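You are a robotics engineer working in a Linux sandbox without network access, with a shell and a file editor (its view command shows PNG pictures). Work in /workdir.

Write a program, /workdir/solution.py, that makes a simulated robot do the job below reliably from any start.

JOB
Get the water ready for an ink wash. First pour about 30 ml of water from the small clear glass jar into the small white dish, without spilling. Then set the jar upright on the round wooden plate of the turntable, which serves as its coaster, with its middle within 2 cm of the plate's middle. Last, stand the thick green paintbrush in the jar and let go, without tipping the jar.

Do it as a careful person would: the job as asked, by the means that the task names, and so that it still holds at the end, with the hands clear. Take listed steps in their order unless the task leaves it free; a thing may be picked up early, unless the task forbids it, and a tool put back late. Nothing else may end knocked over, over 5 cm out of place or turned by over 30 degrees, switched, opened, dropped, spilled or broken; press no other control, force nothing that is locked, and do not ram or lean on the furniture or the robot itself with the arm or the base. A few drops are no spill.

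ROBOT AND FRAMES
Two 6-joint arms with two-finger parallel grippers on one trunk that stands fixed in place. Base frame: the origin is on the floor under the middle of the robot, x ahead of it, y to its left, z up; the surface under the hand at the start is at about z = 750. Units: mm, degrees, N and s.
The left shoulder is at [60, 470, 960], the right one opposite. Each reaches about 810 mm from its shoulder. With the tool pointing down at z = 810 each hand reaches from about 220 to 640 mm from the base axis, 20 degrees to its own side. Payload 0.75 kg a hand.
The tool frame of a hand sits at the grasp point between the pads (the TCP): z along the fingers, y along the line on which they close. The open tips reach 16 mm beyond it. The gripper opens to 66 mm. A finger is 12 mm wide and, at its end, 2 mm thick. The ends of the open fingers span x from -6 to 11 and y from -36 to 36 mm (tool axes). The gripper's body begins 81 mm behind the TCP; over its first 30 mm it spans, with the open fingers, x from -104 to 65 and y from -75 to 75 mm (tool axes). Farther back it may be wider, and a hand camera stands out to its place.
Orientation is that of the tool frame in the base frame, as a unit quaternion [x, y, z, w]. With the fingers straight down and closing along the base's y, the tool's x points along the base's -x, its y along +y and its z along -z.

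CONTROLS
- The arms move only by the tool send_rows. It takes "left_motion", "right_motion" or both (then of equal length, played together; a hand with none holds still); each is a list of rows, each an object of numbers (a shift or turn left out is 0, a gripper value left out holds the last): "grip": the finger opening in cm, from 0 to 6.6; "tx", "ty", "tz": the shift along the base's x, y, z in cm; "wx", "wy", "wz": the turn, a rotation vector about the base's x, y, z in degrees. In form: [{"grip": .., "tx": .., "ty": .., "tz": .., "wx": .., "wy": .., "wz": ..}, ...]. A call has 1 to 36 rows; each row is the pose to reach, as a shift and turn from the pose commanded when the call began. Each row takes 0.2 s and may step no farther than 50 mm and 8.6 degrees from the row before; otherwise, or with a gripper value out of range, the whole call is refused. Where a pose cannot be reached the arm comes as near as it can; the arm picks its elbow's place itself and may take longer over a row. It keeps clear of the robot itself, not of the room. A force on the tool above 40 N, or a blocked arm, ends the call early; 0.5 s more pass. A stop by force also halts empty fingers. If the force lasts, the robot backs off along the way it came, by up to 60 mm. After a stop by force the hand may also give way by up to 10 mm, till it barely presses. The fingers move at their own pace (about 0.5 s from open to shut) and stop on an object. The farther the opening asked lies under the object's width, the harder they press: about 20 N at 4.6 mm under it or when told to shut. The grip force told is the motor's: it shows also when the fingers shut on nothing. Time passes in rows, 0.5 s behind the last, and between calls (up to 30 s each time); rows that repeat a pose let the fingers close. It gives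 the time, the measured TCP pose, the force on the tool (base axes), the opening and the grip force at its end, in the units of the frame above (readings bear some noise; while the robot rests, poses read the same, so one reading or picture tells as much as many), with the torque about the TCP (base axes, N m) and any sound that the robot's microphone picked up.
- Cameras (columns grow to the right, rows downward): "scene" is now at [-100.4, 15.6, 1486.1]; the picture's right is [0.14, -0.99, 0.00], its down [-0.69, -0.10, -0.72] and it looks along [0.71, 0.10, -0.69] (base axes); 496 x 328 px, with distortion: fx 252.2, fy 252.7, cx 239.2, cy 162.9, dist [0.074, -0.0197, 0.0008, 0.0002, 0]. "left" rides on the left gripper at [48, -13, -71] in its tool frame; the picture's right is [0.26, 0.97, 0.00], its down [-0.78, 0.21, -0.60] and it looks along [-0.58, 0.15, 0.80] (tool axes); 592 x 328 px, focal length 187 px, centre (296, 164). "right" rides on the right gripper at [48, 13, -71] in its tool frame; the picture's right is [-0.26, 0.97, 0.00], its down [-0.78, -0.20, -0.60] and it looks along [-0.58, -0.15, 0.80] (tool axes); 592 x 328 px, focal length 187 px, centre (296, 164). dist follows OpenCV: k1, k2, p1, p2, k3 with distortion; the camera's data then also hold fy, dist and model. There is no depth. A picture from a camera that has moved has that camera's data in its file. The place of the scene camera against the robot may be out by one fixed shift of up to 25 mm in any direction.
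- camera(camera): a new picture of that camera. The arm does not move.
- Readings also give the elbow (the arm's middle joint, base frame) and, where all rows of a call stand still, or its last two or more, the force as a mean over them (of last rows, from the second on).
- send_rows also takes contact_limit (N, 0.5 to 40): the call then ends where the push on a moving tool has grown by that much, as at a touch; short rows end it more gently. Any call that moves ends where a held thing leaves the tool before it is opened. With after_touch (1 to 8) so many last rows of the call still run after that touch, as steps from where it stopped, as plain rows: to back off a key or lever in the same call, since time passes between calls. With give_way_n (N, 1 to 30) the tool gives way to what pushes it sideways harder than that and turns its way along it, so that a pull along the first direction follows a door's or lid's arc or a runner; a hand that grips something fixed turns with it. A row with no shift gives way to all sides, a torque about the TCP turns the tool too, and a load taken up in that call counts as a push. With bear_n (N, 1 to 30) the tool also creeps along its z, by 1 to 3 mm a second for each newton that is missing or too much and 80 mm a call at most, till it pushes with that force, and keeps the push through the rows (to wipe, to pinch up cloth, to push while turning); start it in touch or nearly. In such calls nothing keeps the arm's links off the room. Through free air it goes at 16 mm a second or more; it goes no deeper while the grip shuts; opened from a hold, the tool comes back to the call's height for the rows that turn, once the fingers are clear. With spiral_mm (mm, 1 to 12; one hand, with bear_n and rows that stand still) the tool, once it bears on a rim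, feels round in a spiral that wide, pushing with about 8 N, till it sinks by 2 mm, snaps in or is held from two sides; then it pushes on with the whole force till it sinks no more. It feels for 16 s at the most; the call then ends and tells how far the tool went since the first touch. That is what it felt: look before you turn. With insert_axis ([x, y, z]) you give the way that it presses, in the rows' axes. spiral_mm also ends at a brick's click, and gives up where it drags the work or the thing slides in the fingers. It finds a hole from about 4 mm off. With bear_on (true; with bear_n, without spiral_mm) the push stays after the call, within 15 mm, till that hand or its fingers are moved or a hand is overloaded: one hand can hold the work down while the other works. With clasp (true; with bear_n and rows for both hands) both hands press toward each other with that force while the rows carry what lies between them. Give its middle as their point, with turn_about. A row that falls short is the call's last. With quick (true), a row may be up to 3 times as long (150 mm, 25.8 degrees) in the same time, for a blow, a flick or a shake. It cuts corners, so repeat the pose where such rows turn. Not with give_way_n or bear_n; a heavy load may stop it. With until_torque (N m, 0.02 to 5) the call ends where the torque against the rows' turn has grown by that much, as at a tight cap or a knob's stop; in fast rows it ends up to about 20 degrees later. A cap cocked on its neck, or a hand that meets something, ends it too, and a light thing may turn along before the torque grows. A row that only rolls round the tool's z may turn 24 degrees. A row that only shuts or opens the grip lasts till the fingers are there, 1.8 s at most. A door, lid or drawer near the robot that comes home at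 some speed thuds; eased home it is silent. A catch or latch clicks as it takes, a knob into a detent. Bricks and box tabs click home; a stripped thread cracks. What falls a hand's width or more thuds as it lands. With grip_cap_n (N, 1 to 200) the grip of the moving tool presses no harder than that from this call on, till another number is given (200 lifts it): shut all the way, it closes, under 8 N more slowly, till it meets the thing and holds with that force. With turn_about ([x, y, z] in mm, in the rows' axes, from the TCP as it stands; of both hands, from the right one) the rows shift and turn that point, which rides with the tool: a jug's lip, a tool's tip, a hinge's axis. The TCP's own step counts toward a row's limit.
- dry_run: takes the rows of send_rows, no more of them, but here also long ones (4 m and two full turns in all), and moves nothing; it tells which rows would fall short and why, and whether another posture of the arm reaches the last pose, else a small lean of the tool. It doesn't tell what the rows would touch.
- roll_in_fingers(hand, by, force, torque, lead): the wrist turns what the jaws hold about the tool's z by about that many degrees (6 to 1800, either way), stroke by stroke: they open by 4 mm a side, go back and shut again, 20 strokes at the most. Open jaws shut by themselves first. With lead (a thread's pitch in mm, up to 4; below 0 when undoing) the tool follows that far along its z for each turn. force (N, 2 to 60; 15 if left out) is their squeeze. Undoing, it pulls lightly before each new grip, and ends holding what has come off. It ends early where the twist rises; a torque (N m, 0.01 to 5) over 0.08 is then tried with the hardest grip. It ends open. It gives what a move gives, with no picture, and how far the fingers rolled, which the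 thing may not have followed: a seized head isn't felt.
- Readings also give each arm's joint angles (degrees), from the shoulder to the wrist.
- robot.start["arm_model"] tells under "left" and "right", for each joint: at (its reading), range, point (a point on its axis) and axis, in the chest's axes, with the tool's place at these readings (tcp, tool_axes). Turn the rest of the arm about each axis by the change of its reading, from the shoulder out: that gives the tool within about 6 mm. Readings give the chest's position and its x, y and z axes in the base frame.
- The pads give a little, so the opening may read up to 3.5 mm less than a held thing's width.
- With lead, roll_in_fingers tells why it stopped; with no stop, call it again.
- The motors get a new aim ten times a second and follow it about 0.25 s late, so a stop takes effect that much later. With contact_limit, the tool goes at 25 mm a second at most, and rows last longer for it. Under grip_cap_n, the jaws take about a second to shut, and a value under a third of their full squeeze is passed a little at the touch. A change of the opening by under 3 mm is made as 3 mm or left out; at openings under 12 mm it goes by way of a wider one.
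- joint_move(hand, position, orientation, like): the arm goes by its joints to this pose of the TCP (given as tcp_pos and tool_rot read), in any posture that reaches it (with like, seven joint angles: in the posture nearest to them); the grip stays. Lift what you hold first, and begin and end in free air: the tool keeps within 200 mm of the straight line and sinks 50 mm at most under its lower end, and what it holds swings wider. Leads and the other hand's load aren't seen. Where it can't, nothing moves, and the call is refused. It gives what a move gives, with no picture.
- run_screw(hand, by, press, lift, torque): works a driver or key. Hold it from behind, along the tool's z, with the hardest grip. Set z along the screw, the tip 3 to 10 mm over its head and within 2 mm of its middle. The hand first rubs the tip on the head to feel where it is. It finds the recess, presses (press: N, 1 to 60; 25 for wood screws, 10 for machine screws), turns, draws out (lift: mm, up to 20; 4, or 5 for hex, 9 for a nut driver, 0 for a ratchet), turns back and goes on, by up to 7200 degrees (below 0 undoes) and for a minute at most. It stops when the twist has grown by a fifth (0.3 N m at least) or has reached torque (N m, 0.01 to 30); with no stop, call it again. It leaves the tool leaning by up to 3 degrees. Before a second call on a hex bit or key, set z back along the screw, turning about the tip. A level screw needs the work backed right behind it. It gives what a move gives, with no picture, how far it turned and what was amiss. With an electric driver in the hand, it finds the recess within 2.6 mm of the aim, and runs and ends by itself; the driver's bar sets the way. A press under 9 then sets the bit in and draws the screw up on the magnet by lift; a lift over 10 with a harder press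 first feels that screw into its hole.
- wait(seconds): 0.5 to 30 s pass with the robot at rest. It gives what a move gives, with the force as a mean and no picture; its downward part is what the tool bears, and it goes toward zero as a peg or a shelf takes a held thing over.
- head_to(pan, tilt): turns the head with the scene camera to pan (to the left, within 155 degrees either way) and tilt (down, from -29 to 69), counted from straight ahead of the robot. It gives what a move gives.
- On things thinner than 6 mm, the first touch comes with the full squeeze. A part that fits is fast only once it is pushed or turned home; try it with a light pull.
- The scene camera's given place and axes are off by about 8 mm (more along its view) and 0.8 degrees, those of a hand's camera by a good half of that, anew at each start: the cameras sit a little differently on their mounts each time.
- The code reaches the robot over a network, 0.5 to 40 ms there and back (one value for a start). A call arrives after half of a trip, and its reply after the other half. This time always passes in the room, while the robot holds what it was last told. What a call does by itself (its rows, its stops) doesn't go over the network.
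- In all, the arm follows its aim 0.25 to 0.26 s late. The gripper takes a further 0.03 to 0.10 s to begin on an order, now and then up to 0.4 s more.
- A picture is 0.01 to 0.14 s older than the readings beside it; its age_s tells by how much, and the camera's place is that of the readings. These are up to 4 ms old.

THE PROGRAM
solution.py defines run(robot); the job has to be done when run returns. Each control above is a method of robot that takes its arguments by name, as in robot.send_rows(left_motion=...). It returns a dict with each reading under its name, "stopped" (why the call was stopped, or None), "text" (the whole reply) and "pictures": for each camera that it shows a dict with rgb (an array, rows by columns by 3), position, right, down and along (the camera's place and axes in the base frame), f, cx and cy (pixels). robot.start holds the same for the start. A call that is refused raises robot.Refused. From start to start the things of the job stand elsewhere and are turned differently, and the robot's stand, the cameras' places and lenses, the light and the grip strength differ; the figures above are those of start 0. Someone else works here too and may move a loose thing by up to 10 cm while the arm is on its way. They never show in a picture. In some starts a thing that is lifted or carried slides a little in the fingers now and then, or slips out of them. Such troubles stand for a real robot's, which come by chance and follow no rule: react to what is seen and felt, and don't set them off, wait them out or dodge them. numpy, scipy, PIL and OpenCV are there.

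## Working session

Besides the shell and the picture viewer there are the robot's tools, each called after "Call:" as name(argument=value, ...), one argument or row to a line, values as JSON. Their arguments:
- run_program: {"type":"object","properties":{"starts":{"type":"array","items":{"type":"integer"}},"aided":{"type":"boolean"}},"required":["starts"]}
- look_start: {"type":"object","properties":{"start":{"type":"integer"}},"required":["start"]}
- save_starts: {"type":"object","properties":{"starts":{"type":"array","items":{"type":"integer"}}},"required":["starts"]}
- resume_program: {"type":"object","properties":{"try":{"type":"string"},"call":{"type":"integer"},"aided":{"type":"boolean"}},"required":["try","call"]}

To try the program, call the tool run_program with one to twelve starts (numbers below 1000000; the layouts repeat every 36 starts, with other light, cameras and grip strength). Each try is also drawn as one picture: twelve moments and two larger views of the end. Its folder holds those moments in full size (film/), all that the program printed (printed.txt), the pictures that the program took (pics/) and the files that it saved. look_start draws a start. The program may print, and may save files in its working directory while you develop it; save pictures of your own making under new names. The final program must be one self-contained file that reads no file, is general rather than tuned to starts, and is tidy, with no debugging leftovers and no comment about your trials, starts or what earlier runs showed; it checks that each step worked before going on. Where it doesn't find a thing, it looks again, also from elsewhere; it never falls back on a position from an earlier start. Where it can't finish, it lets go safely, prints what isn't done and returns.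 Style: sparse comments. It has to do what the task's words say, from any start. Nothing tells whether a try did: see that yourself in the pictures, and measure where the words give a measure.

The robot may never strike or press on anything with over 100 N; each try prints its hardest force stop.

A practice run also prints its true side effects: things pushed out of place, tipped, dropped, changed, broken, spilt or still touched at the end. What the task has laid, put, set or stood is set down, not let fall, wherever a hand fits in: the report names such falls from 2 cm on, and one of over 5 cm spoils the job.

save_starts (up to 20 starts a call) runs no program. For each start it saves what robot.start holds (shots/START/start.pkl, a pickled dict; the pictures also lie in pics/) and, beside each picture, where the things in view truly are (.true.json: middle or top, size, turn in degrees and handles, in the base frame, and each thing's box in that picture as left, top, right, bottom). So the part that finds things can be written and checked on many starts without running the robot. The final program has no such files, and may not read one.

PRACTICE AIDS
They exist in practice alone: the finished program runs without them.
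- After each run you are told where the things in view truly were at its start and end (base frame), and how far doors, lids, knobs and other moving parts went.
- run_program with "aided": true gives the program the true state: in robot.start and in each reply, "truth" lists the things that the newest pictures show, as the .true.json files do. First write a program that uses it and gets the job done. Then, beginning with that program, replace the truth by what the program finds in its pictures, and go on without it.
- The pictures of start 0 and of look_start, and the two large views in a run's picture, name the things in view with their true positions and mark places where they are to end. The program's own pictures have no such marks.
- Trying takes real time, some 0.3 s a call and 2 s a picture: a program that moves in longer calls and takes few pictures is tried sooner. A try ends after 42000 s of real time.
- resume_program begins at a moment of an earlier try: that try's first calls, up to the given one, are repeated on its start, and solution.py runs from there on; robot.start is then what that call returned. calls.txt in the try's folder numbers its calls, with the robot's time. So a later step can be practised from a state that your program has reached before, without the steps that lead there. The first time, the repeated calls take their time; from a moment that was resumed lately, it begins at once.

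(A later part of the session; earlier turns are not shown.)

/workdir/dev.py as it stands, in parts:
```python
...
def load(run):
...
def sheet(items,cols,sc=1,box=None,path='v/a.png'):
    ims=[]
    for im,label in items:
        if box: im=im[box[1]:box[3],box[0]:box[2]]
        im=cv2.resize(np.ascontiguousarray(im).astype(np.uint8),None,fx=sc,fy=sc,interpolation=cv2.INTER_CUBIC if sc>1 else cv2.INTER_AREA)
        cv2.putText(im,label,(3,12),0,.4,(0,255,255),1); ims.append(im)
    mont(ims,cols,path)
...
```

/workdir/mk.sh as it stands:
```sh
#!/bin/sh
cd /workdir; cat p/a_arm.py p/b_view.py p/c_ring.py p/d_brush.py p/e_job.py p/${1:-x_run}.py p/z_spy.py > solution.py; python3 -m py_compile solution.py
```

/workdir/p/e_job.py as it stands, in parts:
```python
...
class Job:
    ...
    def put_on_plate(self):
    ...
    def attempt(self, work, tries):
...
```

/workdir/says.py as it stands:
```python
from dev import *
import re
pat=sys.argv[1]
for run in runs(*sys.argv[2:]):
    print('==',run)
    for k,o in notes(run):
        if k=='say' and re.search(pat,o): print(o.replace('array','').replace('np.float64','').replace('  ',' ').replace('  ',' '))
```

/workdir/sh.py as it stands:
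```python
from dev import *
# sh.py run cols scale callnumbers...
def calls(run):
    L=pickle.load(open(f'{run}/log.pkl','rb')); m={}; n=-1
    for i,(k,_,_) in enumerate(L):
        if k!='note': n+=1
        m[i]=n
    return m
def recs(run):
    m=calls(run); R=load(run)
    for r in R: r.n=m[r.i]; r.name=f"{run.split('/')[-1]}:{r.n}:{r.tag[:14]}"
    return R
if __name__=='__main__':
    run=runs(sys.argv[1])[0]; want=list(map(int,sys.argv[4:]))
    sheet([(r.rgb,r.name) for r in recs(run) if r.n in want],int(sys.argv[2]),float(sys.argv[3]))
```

```bash
cd /workdir && python3 says.py '.' 049_start87 | cut -c1-200 | sed -n '/\[121\]/,/\[190\]/p'; python3 says.py '.' 049_start303 | cut -c1-200 | sed -n '/\[122\]/,/\[186\]/p'; rm -f v/a.png; python3 - <<'E'
from sh import *
it=[]
for run,lo,hi in (('runs/049_start87',136,181),('runs/049_start303',139,176)):
    it+=[(r.rgb,r.name) for r in recs(run) if lo<=r.n<=hi and r.cam=='right' and not r.tag.startswith('watch')][:6]
    L=pickle.load(open(run+'/log.pkl','rb')); n=-1
    for k,a,o in L:
        if k=='note': continue
        n+=1
        if lo+7<=n<=lo+18 and k=='send_rows': print(run[5:],n,a['tag'][:30],o['right_tcp_pos'],o['right_gripper_width'],o['right_grasp_force'],o['stopped'])
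sheet(it,3,.85)
E
```

```text
[121] RECOVER [' File "solution.py", line 653, in go', ' raise Lost'] ['attempt', 'work', 'place_brush', 'go']
[125] mouth [(([-1.5, 4.3, -4.7]), (0.8)), (([-30. , 29. , -15.3]), (0.55)), (([-29.4, 28.3, -15.9]), (0.55))]
[127] mouth [(([ 0.2, 6.6, -6.9]), (0.95)), (([ 0.2, 6.7, -6.8]), (0.94))]
[129] mouth [(([-1.1, 5.9, -5.1]), (0.85))]
[131] mouth [(([ 0.4, 8.5, -6.9]), (0.76))]
[133] mouth [(([-4.2, 4.2, -4.7]), (0.76))]
[133] end False [[568.0, -268.0, 756.0], 92, [744.0, 769.0]]
[136] brush (([ 567.6, -272.8, 757. ]), ([57.3, 1.6, 0. ])) [568.0, -268.0, 756.0]
[138] brush (([ 568. , -272.3, 757. ]), ([57.3, 2. , 0. ])) [568.0, -268.0, 756.0]
[140] brush (([ 568.1, -273. , 757. ]), ([57.3, 2.1, 0. ])) [568.0, -268.0, 756.0]
[143] aside -2.02 [57.3 2.1 0. ] [-2.5 0.1 -1.9]
[151] down [-2.5 -1.8 -6.3] 5.49
[153] RECOVER [' File "solution.py", line 653, in go', ' raise Lost'] ['attempt', 'work', 'place_brush', 'take_brush', 'go']
[158] mouth [(([-1.5, 4.6, -5. ]), (0.82)), (([-30.3, 29.8, -14.9]), (0.53)), (([-1.5, 4.7, -4.9]), (0.82))]
[160] mouth [(([ 0.2, 6.7, -7.2]), (0.95)), (([ 0.1, 6.7, -7.2]), (0.95))]
[162] mouth [(([-1. , 6.6, -5. ]), (0.83)), (([-1.1, 6.8, -4.7]), (0.81))]
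[164] mouth [(([-0.2, 8.5, -7.1]), (0.71)), (([-0.2, 8.5, -7.1]), (0.71))]
[166] mouth [(([-3.4, 4. , -4.3]), (0.7)), (([-45.7, 27.1, -13.5]), (0.47)), (([-46.9, 27.4, -12.4]), (0.43))]
[166] end False [[577.0, -268.0, 756.0], 92, [744.0, 769.0]]
[169] brush None [577.0, -268.0, 756.0]
[171] brush None [577.0, -268.0, 756.0]
[173] brush (([ 574.8, -274.9, 757. ]), ([57.3, 1.7, 0. ])) [577.0, -268.0, 756.0]
[175] brush (([ 575.9, -273. , 757. ]), ([57.3, 2. , 0. ])) [577.0, -268.0, 756.0]
[177] brush (([ 576. , -273.9, 757. ]), ([57.3, 2. , 0. ])) [577.0, -268.0, 756.0]
[180] aside -1.54 [57.3 2.4 0. ] [-2.8 1.1 -1.2]
[188] down [-2.7 -1.6 -6.3] 3.19
[190] width 9.70
[122] RECOVER [' File "solution.py", line 653, in go', ' raise Lost'] ['attempt', 'work', 'place_brush', 'go']
[126] mouth [(([-5.2, 4.3, -0.2]), (0.81))]
[128] mouth [(([-1.8, 6.2, -4.2]), (0.98))]
[130] mouth [(([-3.5, 6.3, -1. ]), (0.91)), (([-25.5, 35.9, 3.7]), (0.56)), (([-14.1, 24.4, -10.2]), (0.7)), (([-14.1, 24.4, -10.4]), (0.69))]
[132] mouth []
[134] mouth [(([-7.2, 4.7, -0.2]), (0.76)), (([-49.2, 21. , -6.2]), (0.45)), (([26.4, 6.1, 3.9]), (0.48))]
[134] end False [[506.0, -301.0, 756.0], 92, [744.0, 769.0]]
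[137] brush (([ 506. , -303.1, 757. ]), ([56.6, 8.8, 0. ])) [506.0, -301.0, 756.0]
[139] brush (([ 505.2, -303.2, 757. ]), ([56.6, 8.9, 0. ])) [506.0, -301.0, 756.0]
[141] brush (([ 504.7, -304.6, 757. ]), ([56.6, 8.8, 0. ])) [506.0, -301.0, 756.0]
[146] aside -2.47 [56.7 8.4 0. ] [ 0.5 -1.8 1. ]
[150] down [6.3 2.3 8.6] 3.31
[152] RECOVER [' File "solution.py", line 653, in go', ' raise Lost'] ['attempt', 'work', 'place_brush', 'take_brush', 'go']
[157] mouth [(([-5.8, 5. , -0.4]), (0.82))]
[159] mouth [(([-2.3, 5.8, -4.7]), (0.98))]
[161] mouth [(([-3.5, 6.9, -1.1]), (0.93)), (([-14.1, 23.8, -11.6]), (0.63)), (([-28.7, 39.4, 9.6]), (0.51))]
[163] mouth []
[165] mouth [(([-6.1, 3.8, -1.1]), (0.74)), (([-46.7, 19. , -9. ]), (0.47))]
[165] end False [[506.0, -301.0, 756.0], 92, [744.0, 769.0]]
[168] brush (([ 506.2, -302.9, 757. ]), ([56.6, 8.9, 0. ])) [506.0, -301.0, 756.0]
[170] brush (([ 505.7, -303.6, 757. ]), ([56.6, 8.8, 0. ])) [506.0, -301.0, 756.0]
[172] brush (([ 505.3, -304.3, 757. ]), ([56.6, 8.8, 0. ])) [506.0, -301.0, 756.0]
[175] aside -2.46 [56.7 8.5 0. ] [-1.4 -0.2 -0.5]
[184] down [ 0.1 -2.1 -7.7] 6.31
[186] width 9.90
049_start87 144 touch_down<pinch_brush [599.5, -269.5, 792.6] 27.0 0.1 None
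049_start87 145 touch_down<pinch_brush [599.5, -270.7, 788.5] 27.0 0.0 None
049_start87 146 touch_down<pinch_brush [599.7, -270.5, 783.8] 27.0 0.0 None
049_start87 147 touch_down<pinch_brush [598.6, -270.9, 778.8] 27.0 0.0 None
049_start87 148 touch_down<pinch_brush [598.7, -271.1, 773.9] 27.0 0.1 None
049_start87 149 touch_down<pinch_brush [599.4, -271.0, 771.0] 27.0 0.1 None
049_start87 150 touch_down<pinch_brush [599.8, -270.6, 769.0] 27.2 0.3 None
049_start87 151 touch_down<pinch_brush [599.9, -270.5, 768.9] 27.2 0.3 None
049_start87 152 pinch_brush<take_brush [601.5, -272.7, 768.0] 9.7 32.8 None
049_start87 153 go<take_brush [603.9, -272.2, 797.1] 0.0 7.1 None
049_start87 154 release<free_hands [604.5, -271.8, 798.8] 28.0 0.0 None
049_start303 147 go<hover [535.6, -298.7, 785.7] 27.0 0.0 None
049_start303 148 go<hover [540.2, -298.2, 788.8] 27.0 0.0 None
049_start303 149 touch_down<pinch_brush [544.0, -296.8, 786.5] 27.0 0.1 None
049_start303 150 touch_down<pinch_brush [545.1, -296.0, 785.1] 27.0 0.0 None
049_start303 151 pinch_brush<take_brush [543.8, -295.6, 782.8] 0.0 17.2 None
049_start303 152 go<take_brush [543.1, -295.6, 813.5] 0.0 16.9 None
049_start303 153 release<free_hands [543.2, -295.5, 815.3] 28.1 0.2 None
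049_start303 154 release<free_hands [544.9, -303.7, 883.9] 28.1 0.0 None
049_start303 155 free_hands<attempt [545.6, -303.9, 948.8] 28.1 0.1 None
049_start303 156 watch_mouth<brush_in_jar [545.8, -303.9, 950.9] 28.1 0.0 None
```

View /workdir/v/a.png

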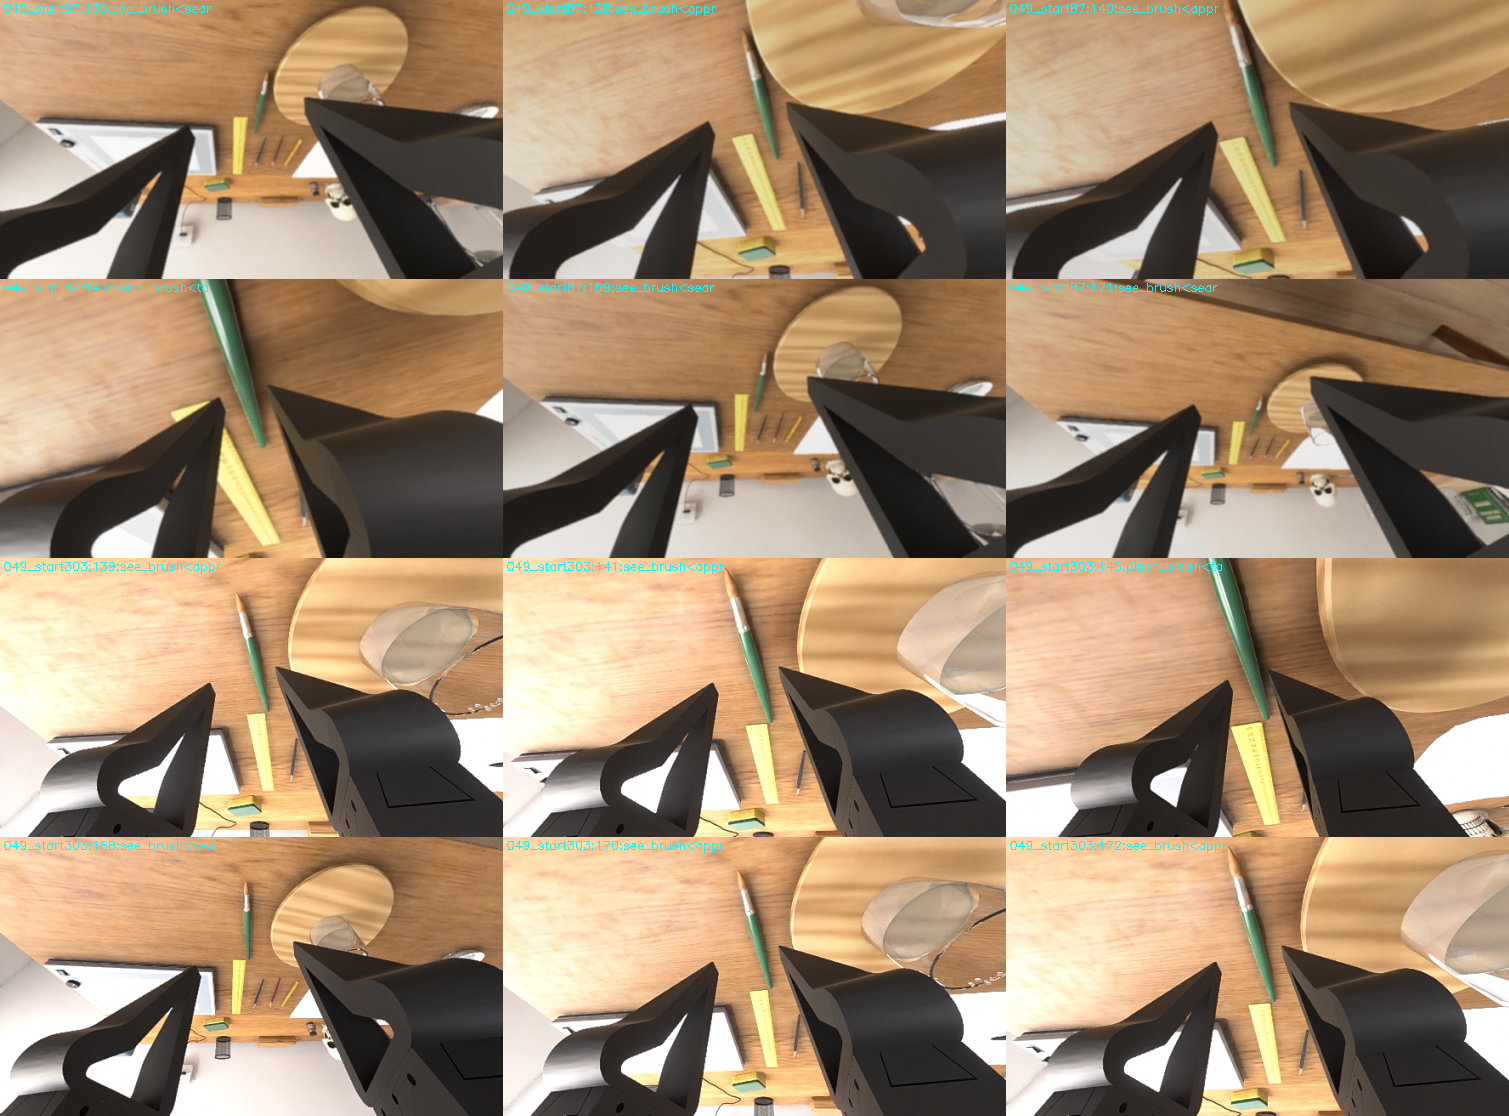

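```bash
cd /workdir && cat > p/x_top.py <<'E'


class Job2(Job):
    first = True
    def dip(self, depth, amount):
        Job.dip(self, depth, amount if self.dips else 17)
    def put_aside(self):
        if self.dips == 1 and self.first:
            self.first = False
            return self.put_on_plate()
        Job.put_aside(self)


def run(robot):
    job = Job2(robot)
    job.attempt(job.work, 10)
E
./mk.sh x_top; echo ok
```

```text
ok
```

Call:
run_program(
  starts=[15,23,19,9,28,2],
  aided=true,
)

```text
start 15: the program ran to its end; ended at 294 s after 212 calls; force stops 0; side effects: none; picture: runs/050_start15/film.png
truly, at the start (base frame, mm): water jar middle [402.0, 96.0, 794.0], turned -1.0 degrees; mixing dish middle [547.0, 302.0, 765.0], turned -78.0 degrees; turntable top [470.0, -150.0, 795.0], turned -90.0 degrees; ink brush middle [470.0, -300.0, 756.0], turned -90.0 degrees; turntable plate middle [470.0, -150.0, 788.0], turned to -0.0 degrees (shut 0.0, open 360.0)
truly, at the end (base frame, mm): water jar middle [472.0, -149.0, 839.0], turned -21.0 degrees; mixing dish middle [547.0, 302.0, 765.0], turned -78.0 degrees; turntable top [470.0, -150.0, 795.0], turned -92.0 degrees; ink brush middle [477.0, -132.0, 880.0], turned -101.0 degrees; turntable plate middle [470.0, -150.0, 788.0], turned to -1.6 degrees (shut 0.0, open 360.0)
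truly, parts that move: turntable plate turns from 0 (shut) to 360 (open) degrees: -0 at the start, -2.6 to 3.7 on the way, -1.6 at the end
The dish holds about 32 ml.

start 23: the program ran to its end; ended at 323 s after 224 calls; force stops 0; side effects: none; picture: runs/050_start23/film.png
truly, at the start (base frame, mm): water jar middle [496.0, 102.0, 794.0], turned -28.0 degrees; mixing dish middle [550.0, 289.0, 765.0], turned -49.0 degrees; turntable top [520.0, -100.0, 795.0], turned -90.0 degrees; ink brush middle [520.0, -250.0, 756.0], turned -90.0 degrees; turntable plate middle [520.0, -100.0, 788.0], turned to -0.0 degrees (shut 0.0, open 360.0)
truly, at the end (base frame, mm): water jar middle [522.0, -100.0, 839.0], turned -62.0 degrees; mixing dish middle [550.0, 289.0, 765.0], turned -49.0 degrees; turntable top [520.0, -100.0, 795.0], turned -93.0 degrees; ink brush middle [529.0, -82.0, 880.0], turned -71.0 degrees
truly, parts that move: turntable plate turns from 0 (shut) to 360 (open) degrees: -0 at the start, -3 to 1.3 on the way, -3 at the end
recover 32 ['pour', 'dip', 'dip', 'carry', 'check_grip']
recover 87 ['pour', 'put_on_plate', 'carry']
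recover 89 ['put_aside', 'put_on_plate', 'carry']
The dish holds about 26 ml.

start 19: the program ran to its end; ended at 291 s after 220 calls; force stops 0; side effects: none; picture: runs/050_start19/film.png
truly, at the start (base frame, mm): water jar middle [582.0, 249.0, 794.0], turned 117.0 degrees; mixing dish middle [545.0, 396.0, 765.0], turned 152.0 degrees; turntable top [520.0, -50.0, 795.0], turned -90.0 degrees; ink brush middle [520.0, -200.0, 756.0], turned -90.0 degrees; turntable plate middle [520.0, -50.0, 788.0], turned to -0.0 degrees (shut 0.0, open 360.0)
truly, at the end (base frame, mm): water jar middle [524.0, -50.0, 839.0], turned 85.0 degrees; mixing dish middle [545.0, 397.0, 765.0], turned 152.0 degrees; turntable top [520.0, -50.0, 795.0], turned -96.0 degrees; ink brush middle [534.0, -35.0, 880.0], turned -123.0 degrees
truly, parts that move: turntable plate turns from 0 (shut) to 360 (open) degrees: -0 at the start, -7.8 to 1.4 on the way, -5.8 at the end; light box switch turns from -10 (shut) to 10 (open) degrees: -10 at the start, -10 to -10 on the way, -10 at the end; dimmer dial turns from 0 (shut) to 240 (open) degrees: 0 at the start, 0 to 0 on the way, 0 at the end
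The dish holds about 25 ml.
   STOP 128 stopped in row 4 (right hand): the held thing left the tool; the commanded pose is now the measured one
recover 128 ['place_brush', 'go']

start 9: the program ran to its end; ended at 163 s after 105 calls; force stops 0; side effects: none; picture: runs/050_start9/film.png
truly, at the start (base frame, mm): water jar middle [479.0, 96.0, 794.0], turned -18.0 degrees; mixing dish middle [536.0, 228.0, 765.0], turned 152.0 degrees; turntable top [470.0, -50.0, 795.0], turned -90.0 degrees; ink brush middle [470.0, -200.0, 756.0], turned -90.0 degrees; turntable plate middle [470.0, -50.0, 788.0], turned to -0.0 degrees (shut 0.0, open 360.0)
truly, at the end (base frame, mm): water jar middle [465.0, -46.0, 839.0], turned -27.0 degrees; mixing dish middle [536.0, 228.0, 765.0], turned 152.0 degrees; turntable top [470.0, -50.0, 795.0], turned -85.0 degrees; ink brush middle [470.0, -28.0, 880.0], turned -39.0 degrees
truly, parts that move: turntable plate turns from 0 (shut) to 360 (open) degrees: -0 at the start, -0 to 5.2 on the way, 5.2 at the end
The dish holds about 26 ml.

start 28: the program ran to its end; ended at 294 s after 204 calls; force stops 0; side effects: none; picture: runs/050_start28/film.png
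truly, at the start (base frame, mm): water jar middle [429.0, 172.0, 794.0], turned -57.0 degrees; mixing dish middle [583.0, 265.0, 765.0], turned -173.0 degrees; turntable top [520.0, -100.0, 795.0], turned -90.0 degrees; ink brush middle [520.0, -250.0, 756.0], turned -90.0 degrees; turntable plate middle [520.0, -100.0, 788.0], turned to -0.0 degrees (shut 0.0, open 360.0)
truly, at the end (base frame, mm): water jar middle [517.0, -102.0, 839.0], turned -79.0 degrees; mixing dish middle [583.0, 265.0, 765.0], turned -173.0 degrees; turntable top [520.0, -100.0, 795.0], turned -89.0 degrees; ink brush middle [522.0, -84.0, 880.0], turned -62.0 degrees
truly, parts that move: turntable plate turns from 0 (shut) to 360 (open) degrees: -0 at the start, -1 to 1 on the way, 1 at the end
The dish holds about 35 ml.

start 2: the program ran to its end; ended at 299 s after 206 calls; force stops 1, the hardest at 40 N; side effects: none; picture: runs/050_start2/film.png
truly, at the start (base frame, mm): water jar middle [408.0, 38.0, 794.0], turned 32.0 degrees; mixing dish middle [510.0, 286.0, 765.0], turned -79.0 degrees; turntable top [470.0, -100.0, 795.0], turned -90.0 degrees; ink brush middle [470.0, -250.0, 756.0], turned -90.0 degrees; turntable plate middle [470.0, -100.0, 788.0], turned to -0.0 degrees (shut 0.0, open 360.0)
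truly, at the end (base frame, mm): water jar middle [473.0, -96.0, 839.0], turned 20.0 degrees; mixing dish middle [510.0, 286.0, 765.0], turned -79.0 degrees; turntable top [470.0, -100.0, 795.0], turned -95.0 degrees; ink brush middle [480.0, -78.0, 880.0], turned -61.0 degrees; turntable plate middle [470.0, -100.0, 788.0], turned to -5.1 degrees (shut 0.0, open 360.0)
truly, parts that move: turntable plate turns from 0 (shut) to 360 (open) degrees: -0 at the start, -12.7 to 3.1 on the way, -5.1 at the end
   STOP 84 stopped in row 3 (left hand): the force on the tool passed its limit at 40 N (the readings are from after the stop); the commanded pose is now the measured one
The dish holds about 31 ml.
```

```bash
cd /workdir && python3 says.py 'GAUGE|EARLY|ready' 050 | cut -c1-120; python3 says.py '.' 050_start2 | sed -n '/^== runs\/050_start2$/,/^== runs\/050_start23/p' | cut -c1-190 | sed -n '/\[5[0-9]\] put/,/\[95\]/p' | head -30; python3 - <<'E'
from sh import *
run='runs/050_start2'
L=pickle.load(open(run+'/log.pkl','rb')); n=-1
for k,a,o in L:
    if k=='note': continue
    n+=1
    if 76<=n<=90 and k=='send_rows': print(n,a['tag'][:30],o['left_tcp_pos'],o['left_contact_force'],o['left_gripper_width'],o['left_joint angles'],bool(o['stopped']))
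sheet([(r.rgb,r.name) for r in recs(run) if 76<=r.n<=90][:6],3,.85)
E
```

```text
== runs/050_start2
[41] ready 48.05 48 brim 53.97 peak 61.96 depth 38.91 amount 17
[45] EARLY 0.75 0.53 17.30 9.97
[65] GAUGE 0.99 13.91 21.48
[98] ready 51.02 51 brim 56.79 peak 63.08 depth 43.23 amount 8.52
[102] EARLY 0.69 0.86 11.36 31.21
[121] GAUGE 1.00 11.36 31.21
== runs/050_start9
[34] ready 48.73 48 brim 54.68 peak 62.56 depth 39.93 amount 17
[38] EARLY 0.79 0.70 13.29 23.76
[54] GAUGE 1.00 12.74 25.84
== runs/050_start15
[38] ready 46.09 46 brim 52.04 peak 60.31 depth 36.27 amount 17
[42] EARLY 0.77 0.69 16.21 13.42
[65] GAUGE 0.98 16.21 13.42
[101] ready 50.62 51 brim 56.28 peak 63.87 depth 42.40 amount 16.58
[105] EARLY 0.77 0.76 11.20 31.85
[127] GAUGE 0.99 11.20 31.85
== runs/050_start19
[37] ready 48.76 48 brim 54.68 peak 62.57 depth 39.95 amount 17
[41] EARLY 0.79 0.70 15.74 14.99
[63] GAUGE 0.96 12.94 25.07
== runs/050_start23
[77] ready 48.16 48 brim 54.11 peak 62.08 depth 39.11 amount 17
[81] EARLY 0.82 0.68 13.33 23.64
[102] GAUGE 1.00 12.69 26.03
== runs/050_start28
[36] ready 48.21 48 brim 54.04 peak 62.01 depth 39.00 amount 17
[40] EARLY 0.78 0.78 13.52 22.92
[61] GAUGE 0.91 13.09 24.54
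[97] ready 52.17 53 brim 58.02 peak 63.77 depth 45.33 amount 5.46
[101] EARLY 0.71 0.86 10.18 36.01
[122] GAUGE 1.00 10.50 34.70
[59] put [[447.0, -68.0, 839.0], 1]
[65] GAUGE 0.99 13.91 21.48
[71] water 42.85 0.68 [0.6 0.8 0. ]
[73] water 43.23 0.60 [-0. 1.6 0. ]
[75] water 43.95 0.62 [-0.1 1. 0. ]
[77] in 0.52 0.64 [ 1.4 -1.1 -1.5] [ 0.1 0.6 -0. ] -0.25 [ 0. 0.3 -0.2 0.7 -1.7 -1.7]
[79] held 0.50 [-5.1 25.5 -8.9] axis [-28.2 -16.3 -47.1] tilt 2.30 w 4.90 wet 0.59 47.24 true [[445.0, -70.0, 840.0], 1]
[82] held 0.47 [-5.2 25.7 -8.9] axis [-27.2 -16.4 -47.7] tilt 2.51 w 4.80 wet 0.54 47.07 true [[446.0, -70.0, 849.0], 2]
[82] yaw 0
[86] leg [443.2 59.1 861.7] 61.00 [ 0.1 0.6 -0.1]
[87] held 0.54 [-5.2 25.6 -8.7] axis [-24.8 -16. -49.1] tilt 2.85 w 4.20 wet 0.62 46.10 true [[438.0, 61.0, 856.0], 2]
[88] leg [460.8 61.3 833.4] 11.00 [-0.7 0.9 5.6]
[89] held 0.56 [-5.3 25.9 -9. ] axis [-24.2 -16.2 -49.3] tilt 1.31 w 4.20 wet 0.56 47.51 true [[454.0, 64.0, 812.0], 0]
[90] leg [466.6 123.3 805.2] 11.00 [-1.2 0.3 -2.8]
[91] held 0.57 [-5.3 25.9 -8.9] axis [-24.4 -16. -49.3] tilt 0.55 w 4.20 wet 0.59 47.35 true [[458.0, 126.0, 803.0], 1]
[92] leg [472.3 188.5 777. ] 11.00 [-0.1 -1. 3.2]
[93] held 0.54 [-5.2 25.9 -9. ] axis [-24.3 -16.2 -49.3] tilt 0.30 w 4.20 wet 0.60 47.67 true [[465.0, 189.0, 808.0], 1]
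[93] dish 0.87 [ 1.1 -2.8 5.9]
[95] held 0.56 [-5.2 25.6 -9.2] axis [-24.5 -16.6 -49.1] tilt 27.14 w 4.20 wet 0.64 46.99 true [[484.0, 212.0, 818.0], 28]
76 take_jar<pour [424.9, -83.0, 876.8] [-17.5, 22.3, 0.3] 27.5 [52.6, 49.6, 0.0, 53.3, 18.4, 47.1, -5.1] False
78 take_jar<pour [424.8, -83.8, 876.1] [-14.6, 18.0, 1.1] 4.9 [52.6, 49.7, 0.0, 53.1, 18.3, 47.2, -4.9] False
80 go<take_jar [424.5, -83.5, 881.0] [-4.4, 4.9, -10.2] 4.9 [52.7, 49.8, 0.0, 51.9, 17.6, 48.8, -3.9] False
81 go<take_jar [424.5, -83.6, 885.1] [0.8, -0.7, -11.4] 4.8 [52.7, 49.8, 0.0, 50.9, 17.3, 50.0, -3.6] False
83 go<carry [425.5, -81.4, 898.6] [-21.1, 26.1, -4.9] 4.6 [51.8, 50.4, 0.0, 46.9, 19.0, 55.5, -3.4] False
84 go<carry [421.1, -61.4, 882.7] [-18.7, 21.9, -4.7] 4.2 [50.9, 47.0, 0.0, 56.0, 20.3, 51.6, -5.4] True
85 go<carry [416.4, 42.3, 883.0] [16.4, -16.5, -6.5] 4.2 [44.5, 29.6, 0.0, 87.6, 26.0, 38.8, -14.5] False
86 go<carry [417.9, 44.9, 894.1] [14.6, -13.9, -8.3] 4.2 [44.2, 28.0, 0.0, 88.5, 26.5, 38.2, -14.8] False
88 go<carry [434.6, 47.1, 850.2] [-12.9, 12.0, 0.9] 4.2 [42.8, 34.4, 0.0, 85.8, 27.4, 37.0, -16.8] False
90 go<carry [440.7, 105.9, 841.8] [15.6, -12.9, -8.7] 4.2 [37.6, 29.8, 0.0, 95.7, 30.2, 34.1, -20.7] False
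```

View /workdir/v/a.png

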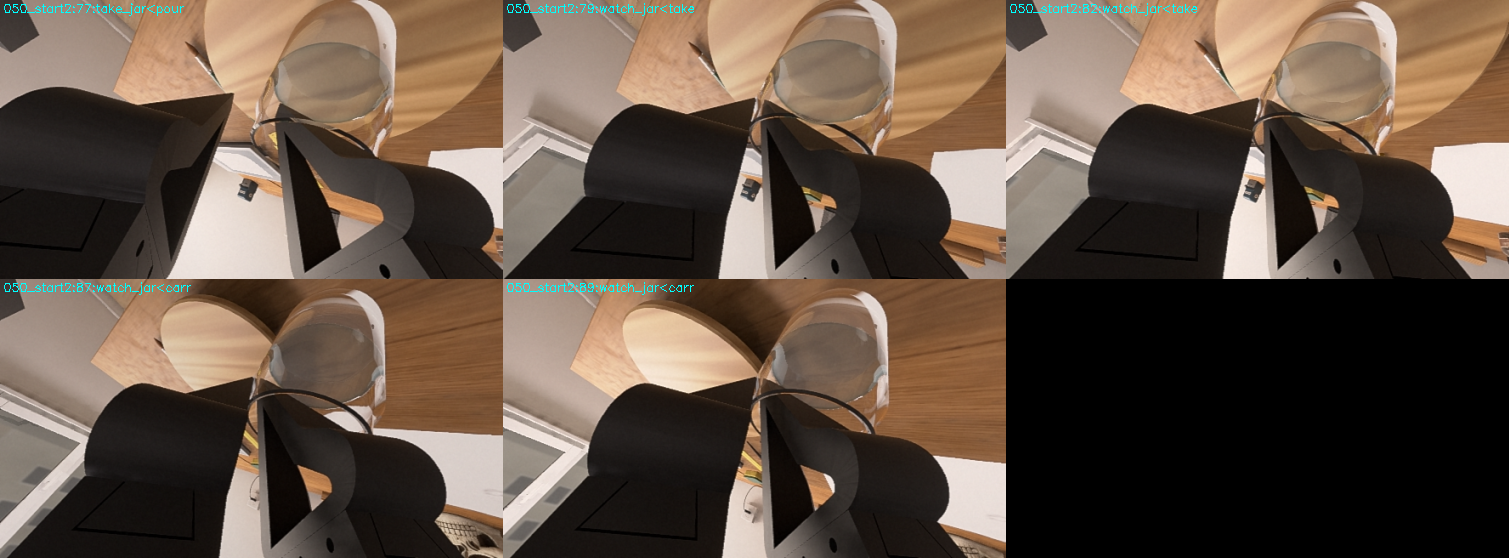

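```bash
cd /workdir && python3 final.py && cp solution.py final_051.py && rm -rf p_051 && cp -r p p_051 && md5sum solution.py && grep -n -i "say(\|SPY\|dbg\|truth\|open(\|#" solution.py | cut -c1-170; cat p/b_view.py p/d_brush.py
```

```text
undefined set()
unused {None, '__init__', 'run', '_'}
unused attrs set()
1245 lines
3b1b2f284a8dfc8e2e44980ee8bd70d1  solution.py
72:    # How far friction holds each joint behind its command.
87:        # What the camera has shown of the readings' errors: in each joint, and in height besides.
207:# A finger's two tip corners, a point on each of its long edges and its bulging root,
208:# in tool axes, with y counted from its inner face.
461:# The brush, measured from the tip of its bristles.
526:# Points on the jar's outside, from the middle of its rim, with z along its axis.
530:# A short, brisk dip keeps the water from running down the glass. It has to pass the level that is to remain.
533:# The jar travels so low that, should it slip, it comes to stand while its rim is still between the fingers.
571:# How the jar sits in a hand: the middle of its rim and its axis in tool axes, the fingers' opening, how well it showed.
589:    # Looking
611:            # The edges of the dish can pass for the jar's rim.
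644:    # Moving with care
678:    # The jar
684:        # More lean gives the reach for a far plate, but shows the rim more nearly edge on.
726:                # Seen nearly edge on, the rim tells less than the water's edge.
756:            # A finger's edge can pass for the rim of a jar that has moved up into the hand, which it never does.
779:            # Without the water's edge the rim tells the axis poorly, so that is kept unless the jar has slid.
896:    # Pouring
992:    # The jar on the plate
1030:    # The brush
1065:        # The hand leans away from the plate, with the fingertips down at the table.
1095:            # With no room for a finger beside the plate, the brush is first drawn away by one end.
1160:        # Turned aside from the forearm's line, where the wrist would lock.
1167:            # Taken the other way round, it is first turned back above the jar's height.
1189:    # When something has slipped or was moved

FOCUS, CENTRE = 187.3, vec(295.5, 163.5)
# A finger's two tip corners, a point on each of its long edges and its bulging root,
# in tool axes, with y counted from its inner face.
FINGER = np.array([[8.3, 0.6, 16.8], [-1.3, 0, 15.2], [17.5, 21.7, -30], [-21, 5.4, -40],
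                   [25, 32, -46], [14, 32, -52], [20, 24, -69], [34, 9, -60], [-23, 11, -107]])


def sample(image, pixels):
    places = pixels.reshape(-1, 2).astype(np.float32)
    padded = np.resize(places, (len(places) // 1024 + 1, 1024, 2))
    values = cv2.remap(image, padded, None, cv2.INTER_LINEAR, borderMode=cv2.BORDER_REPLICATE)
    return values.reshape(-1, *image.shape[2:])[:len(places)].reshape(pixels.shape[:-1] + image.shape[2:])


def peaks(scores, steps):
    """Place and height of the best score in each row."""
    best = np.clip(scores.argmax(-1), 1, len(steps) - 2)
    a, b, c = (np.take_along_axis(scores, best[..., None] + i, -1)[..., 0] for i in (-1, 0, 1))
    return steps[best] + np.clip((a - c) / 2 / np.minimum(a - 2 * b + c, -1e-9), -1, 1) * (steps[1] - steps[0]), b


def fingers(width):
    finger = FINGER + vec(0, width / 2, 0)
    return finger, finger * vec(1, -1, 1)


class View:
    """A hand camera's picture. Its places are those that the arm's readings give them from this pose."""

    def __init__(self, arm):
        self.arm = arm
        self.rgb = arm.picture().astype(np.float32)
        self.grey = np.log(self.rgb.mean(2) + 15)
        self.blue = np.log(self.rgb[..., 2] + 15)
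        self.red = np.log(self.rgb[..., 0] + 15)
        self.tint = self.blue - self.red
        self.tcp, self.tool = arm.pose()
        if arm.width() > 27 and len(arm.mounts) < 7:
            arm.mounts.append(self.find_mount())
        self.place(np.median(arm.mounts, 0))

    def place(self, mount):
        side = self.arm.side
        camera = axes(vec(-0.5765, 0.1535 * side, 0.8025), vec(0.2565 * side, 0.9665, 0))
        self.eye = self.tcp + self.tool @ (vec(48, -13 * side, -71) + mount[:3])
        self.axes = self.tool @ turn(mount[3:]) @ camera
        self.free = np.ones(self.grey.shape, np.float32)
        for finger in fingers(self.arm.width()):
            outline = np.int32(self.pixels(self.tcp + finger @ self.tool.T).round())
            for part in (outline[:4], outline[2:]):
                cv2.fillConvexPoly(self.free, cv2.convexHull(part), 0)
        self.free = cv2.erode(self.free, np.ones((7, 7)), borderValue=0)

    def pixels(self, points):
        local = (points - self.eye) @ self.axes
        return FOCUS * local[..., :2] / np.maximum(local[..., 2:], 1) + CENTRE

    def shows(self, points):
        """Which points are in the picture and not behind a finger."""
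        pixels, local = self.pixels(points), (points - self.tcp) @ self.tool
        in_front = (local[..., 0] > 12) & (np.linalg.norm(local, axis=-1) < 70)
        return in_front & (np.abs(pixels - CENTRE) < CENTRE).all(-1) | (sample(self.free, pixels) > 0.5)

    def beside(self, point, other):
        """How far the other point lies from the line of sight through this one."""
        return norm(np.cross(unit(point - self.eye), other - self.eye))

    def across(self, points, along, outward):
        """Pixels of points on a line, and the line's normals there."""
        pixels = self.pixels(points)
        normals = (self.pixels(points + 0.1 * along) - pixels)[..., ::-1] * vec(1, -1)
        normals *= np.sign(np.sum(normals * (self.pixels(points + 0.1 * outward) - pixels), -1, keepdims=True))
        return pixels, normals / (np.linalg.norm(normals, axis=-1, keepdims=True) + 1e-12)

    def find_mount(self):
        """How the camera sits on the hand, from the outline of the open fingers."""
        edges = [(f[i] + part * (f[j] - f[i]), f[j] - f[i], f[i] + f[j] - 2 * f[:4].mean(0))
                 for f in fingers(self.arm.width())
                 for i, j, parts in ((0, 1, (0.25, 0.75, 5)), (0, 2, (0.063, 0.47, 14)), (1, 3, (0.06, 0.6, 14)))
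                 for part in np.linspace(*parts)]
        points, along, outward = np.transpose(edges, (1, 0, 2)) @ self.tool.T
        points = points + self.tcp
        self.place(np.zeros(6))
        normals = self.across(points, along, outward)[1]
        centre = self.eye

        def drawn(mount):
            moved = (points - centre - self.tool @ mount[:3]) @ self.tool @ turn(mount[3:]) @ self.tool.T
            return self.pixels(centre + moved)

        shifts = np.mgrid[-16:17, -12:13, -15:16:3].reshape(3, -1).T
        pixels = self.pixels(points - (shifts @ self.tool.T)[:, None])
        contrast = sample(self.grey, pixels + 2 * normals) - sample(self.grey, pixels - 2 * normals)
        mount = np.r_[shifts[np.clip(contrast, -0.5, 0.5).mean(1).argmax()], 0, 0, 0].astype(float)
        for reach in (4, 2.5):
            steps = np.arange(-reach, reach + 0.1, 0.5)
            pixels = drawn(mount)[:, None] + steps[:, None] * normals[:, None]
            outside, inside = (sample(self.rgb.mean(2), pixels + way * normals[:, None]) for way in (1, -1))
            offsets, strength = peaks(outside - inside, steps)
            found = drawn(mount) + offsets[:, None] * normals
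            mount = least_squares(lambda m: np.r_[np.sum((drawn(m) - found) * normals, 1)[strength > 8], 1.5 * m[3:]],
                                  mount, loss="soft_l1", f_scale=0.4).x
        return mount



# The brush, measured from the tip of its bristles.
FERRULE_END = 53
Brush = namedtuple("Brush", "tip along")


def is_green(view, points):
    red, green, blue = np.moveaxis(view.rgb + 8, 2, 0)
    return sample(np.minimum(green / red - 1.12, green / blue - 1.05) * view.free, view.pixels(points)) > 0


def green_bars(view, origin, u, v):
    """The slim green patches, laid on a plane through `origin`: their middle, direction and spread along it."""
    plane = origin + u[:, None] + v
    count, labels = cv2.connectedComponents(np.uint8(is_green(view, plane)))
    for label in range(1, count):
        spot = plane[labels == label]
        if len(spot) > 150:
            middle = spot.mean(0)
            along, across = np.linalg.svd(spot - middle, full_matrices=False)[2][:2]
            if np.std(spot @ across) < 7:
                yield middle, along, (spot - middle) @ along


def stands_out(view, line, across):
    """How much a slim thing along these points differs from the ground on both sides."""
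    strip = line + vec(-11, 11, -3, -1.5, 0, 1.5, 3)[:, None, None] * across
    beside, on = np.split(sample(view.blue, view.pixels(strip)), [2])
    contrast = np.maximum(on.max(0) - beside.max(0), beside.min(0) - on.min(0))
    return np.mean(np.clip(contrast, 0, 0.4) * view.shows(strip).all(0))


def lying_brush(view, near, within):
    """The brush that lies on the level plane through `near`, or None. Its ferrule goes on where the green ends."""
    steps, beyond = np.arange(-within, within, 1.0)[:, None], np.arange(4, 46.0)[:, None]
    for middle, along, spread in green_bars(view, near, steps * vec(1, 0, 0), steps * vec(0, 1, 0)):
        ends = [middle + end * along for end in np.percentile(spread, (0.3, 99.7))]
        if 105 < norm(ends[1] - ends[0]) < 165 and view.shows(ends + np.outer((-4, 4), along)).all():
            first, last = (stands_out(view, end + way * beyond * along, np.cross(UP, along))
                           for end, way in zip(ends, (-1, 1)))
            if abs(first - last) > 0.12:
                end, along = (ends[0], along) if first > last else (ends[1], -along)
                return Brush(end - FERRULE_END * along, along)
    return None


def brush_near(view, expected, sideways):
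    """The brush near where it is expected, taken to be off only lengthwise and `sideways`, or None."""
    found = []
    steps = np.outer(np.arange(-70, 71), sideways), np.outer(np.arange(-110, 111), expected.along)
    for middle, along, spread in green_bars(view, expected.tip + 105 * expected.along, *steps):
        way = np.sign(along @ expected.along)
        first, last = np.percentile(way * spread, (0.5, 99.5))
        if last - first > 30 and way * along @ expected.along > cos(35):
            found.append(Brush(middle + (first - FERRULE_END) * way * along, way * along))
    return min(found, key=lambda brush: brush.tip @ expected.along, default=None)


def brush_stands(view, rim):
    """Whether a green handle rises out of the jar's mouth, leaning on its rim."""
    spokes, steps = circles(np.zeros(3), UP, 1, 90), np.arange(10, 80, 4)[:, None, None]
    handles = (rim + 22 * spokes + steps * (cos(lean) * UP + sin(lean) * spokes) for lean in range(10, 40, 3))
    return any(is_green(view, handle).mean(0).max() > 0.7 for handle in handles)
```

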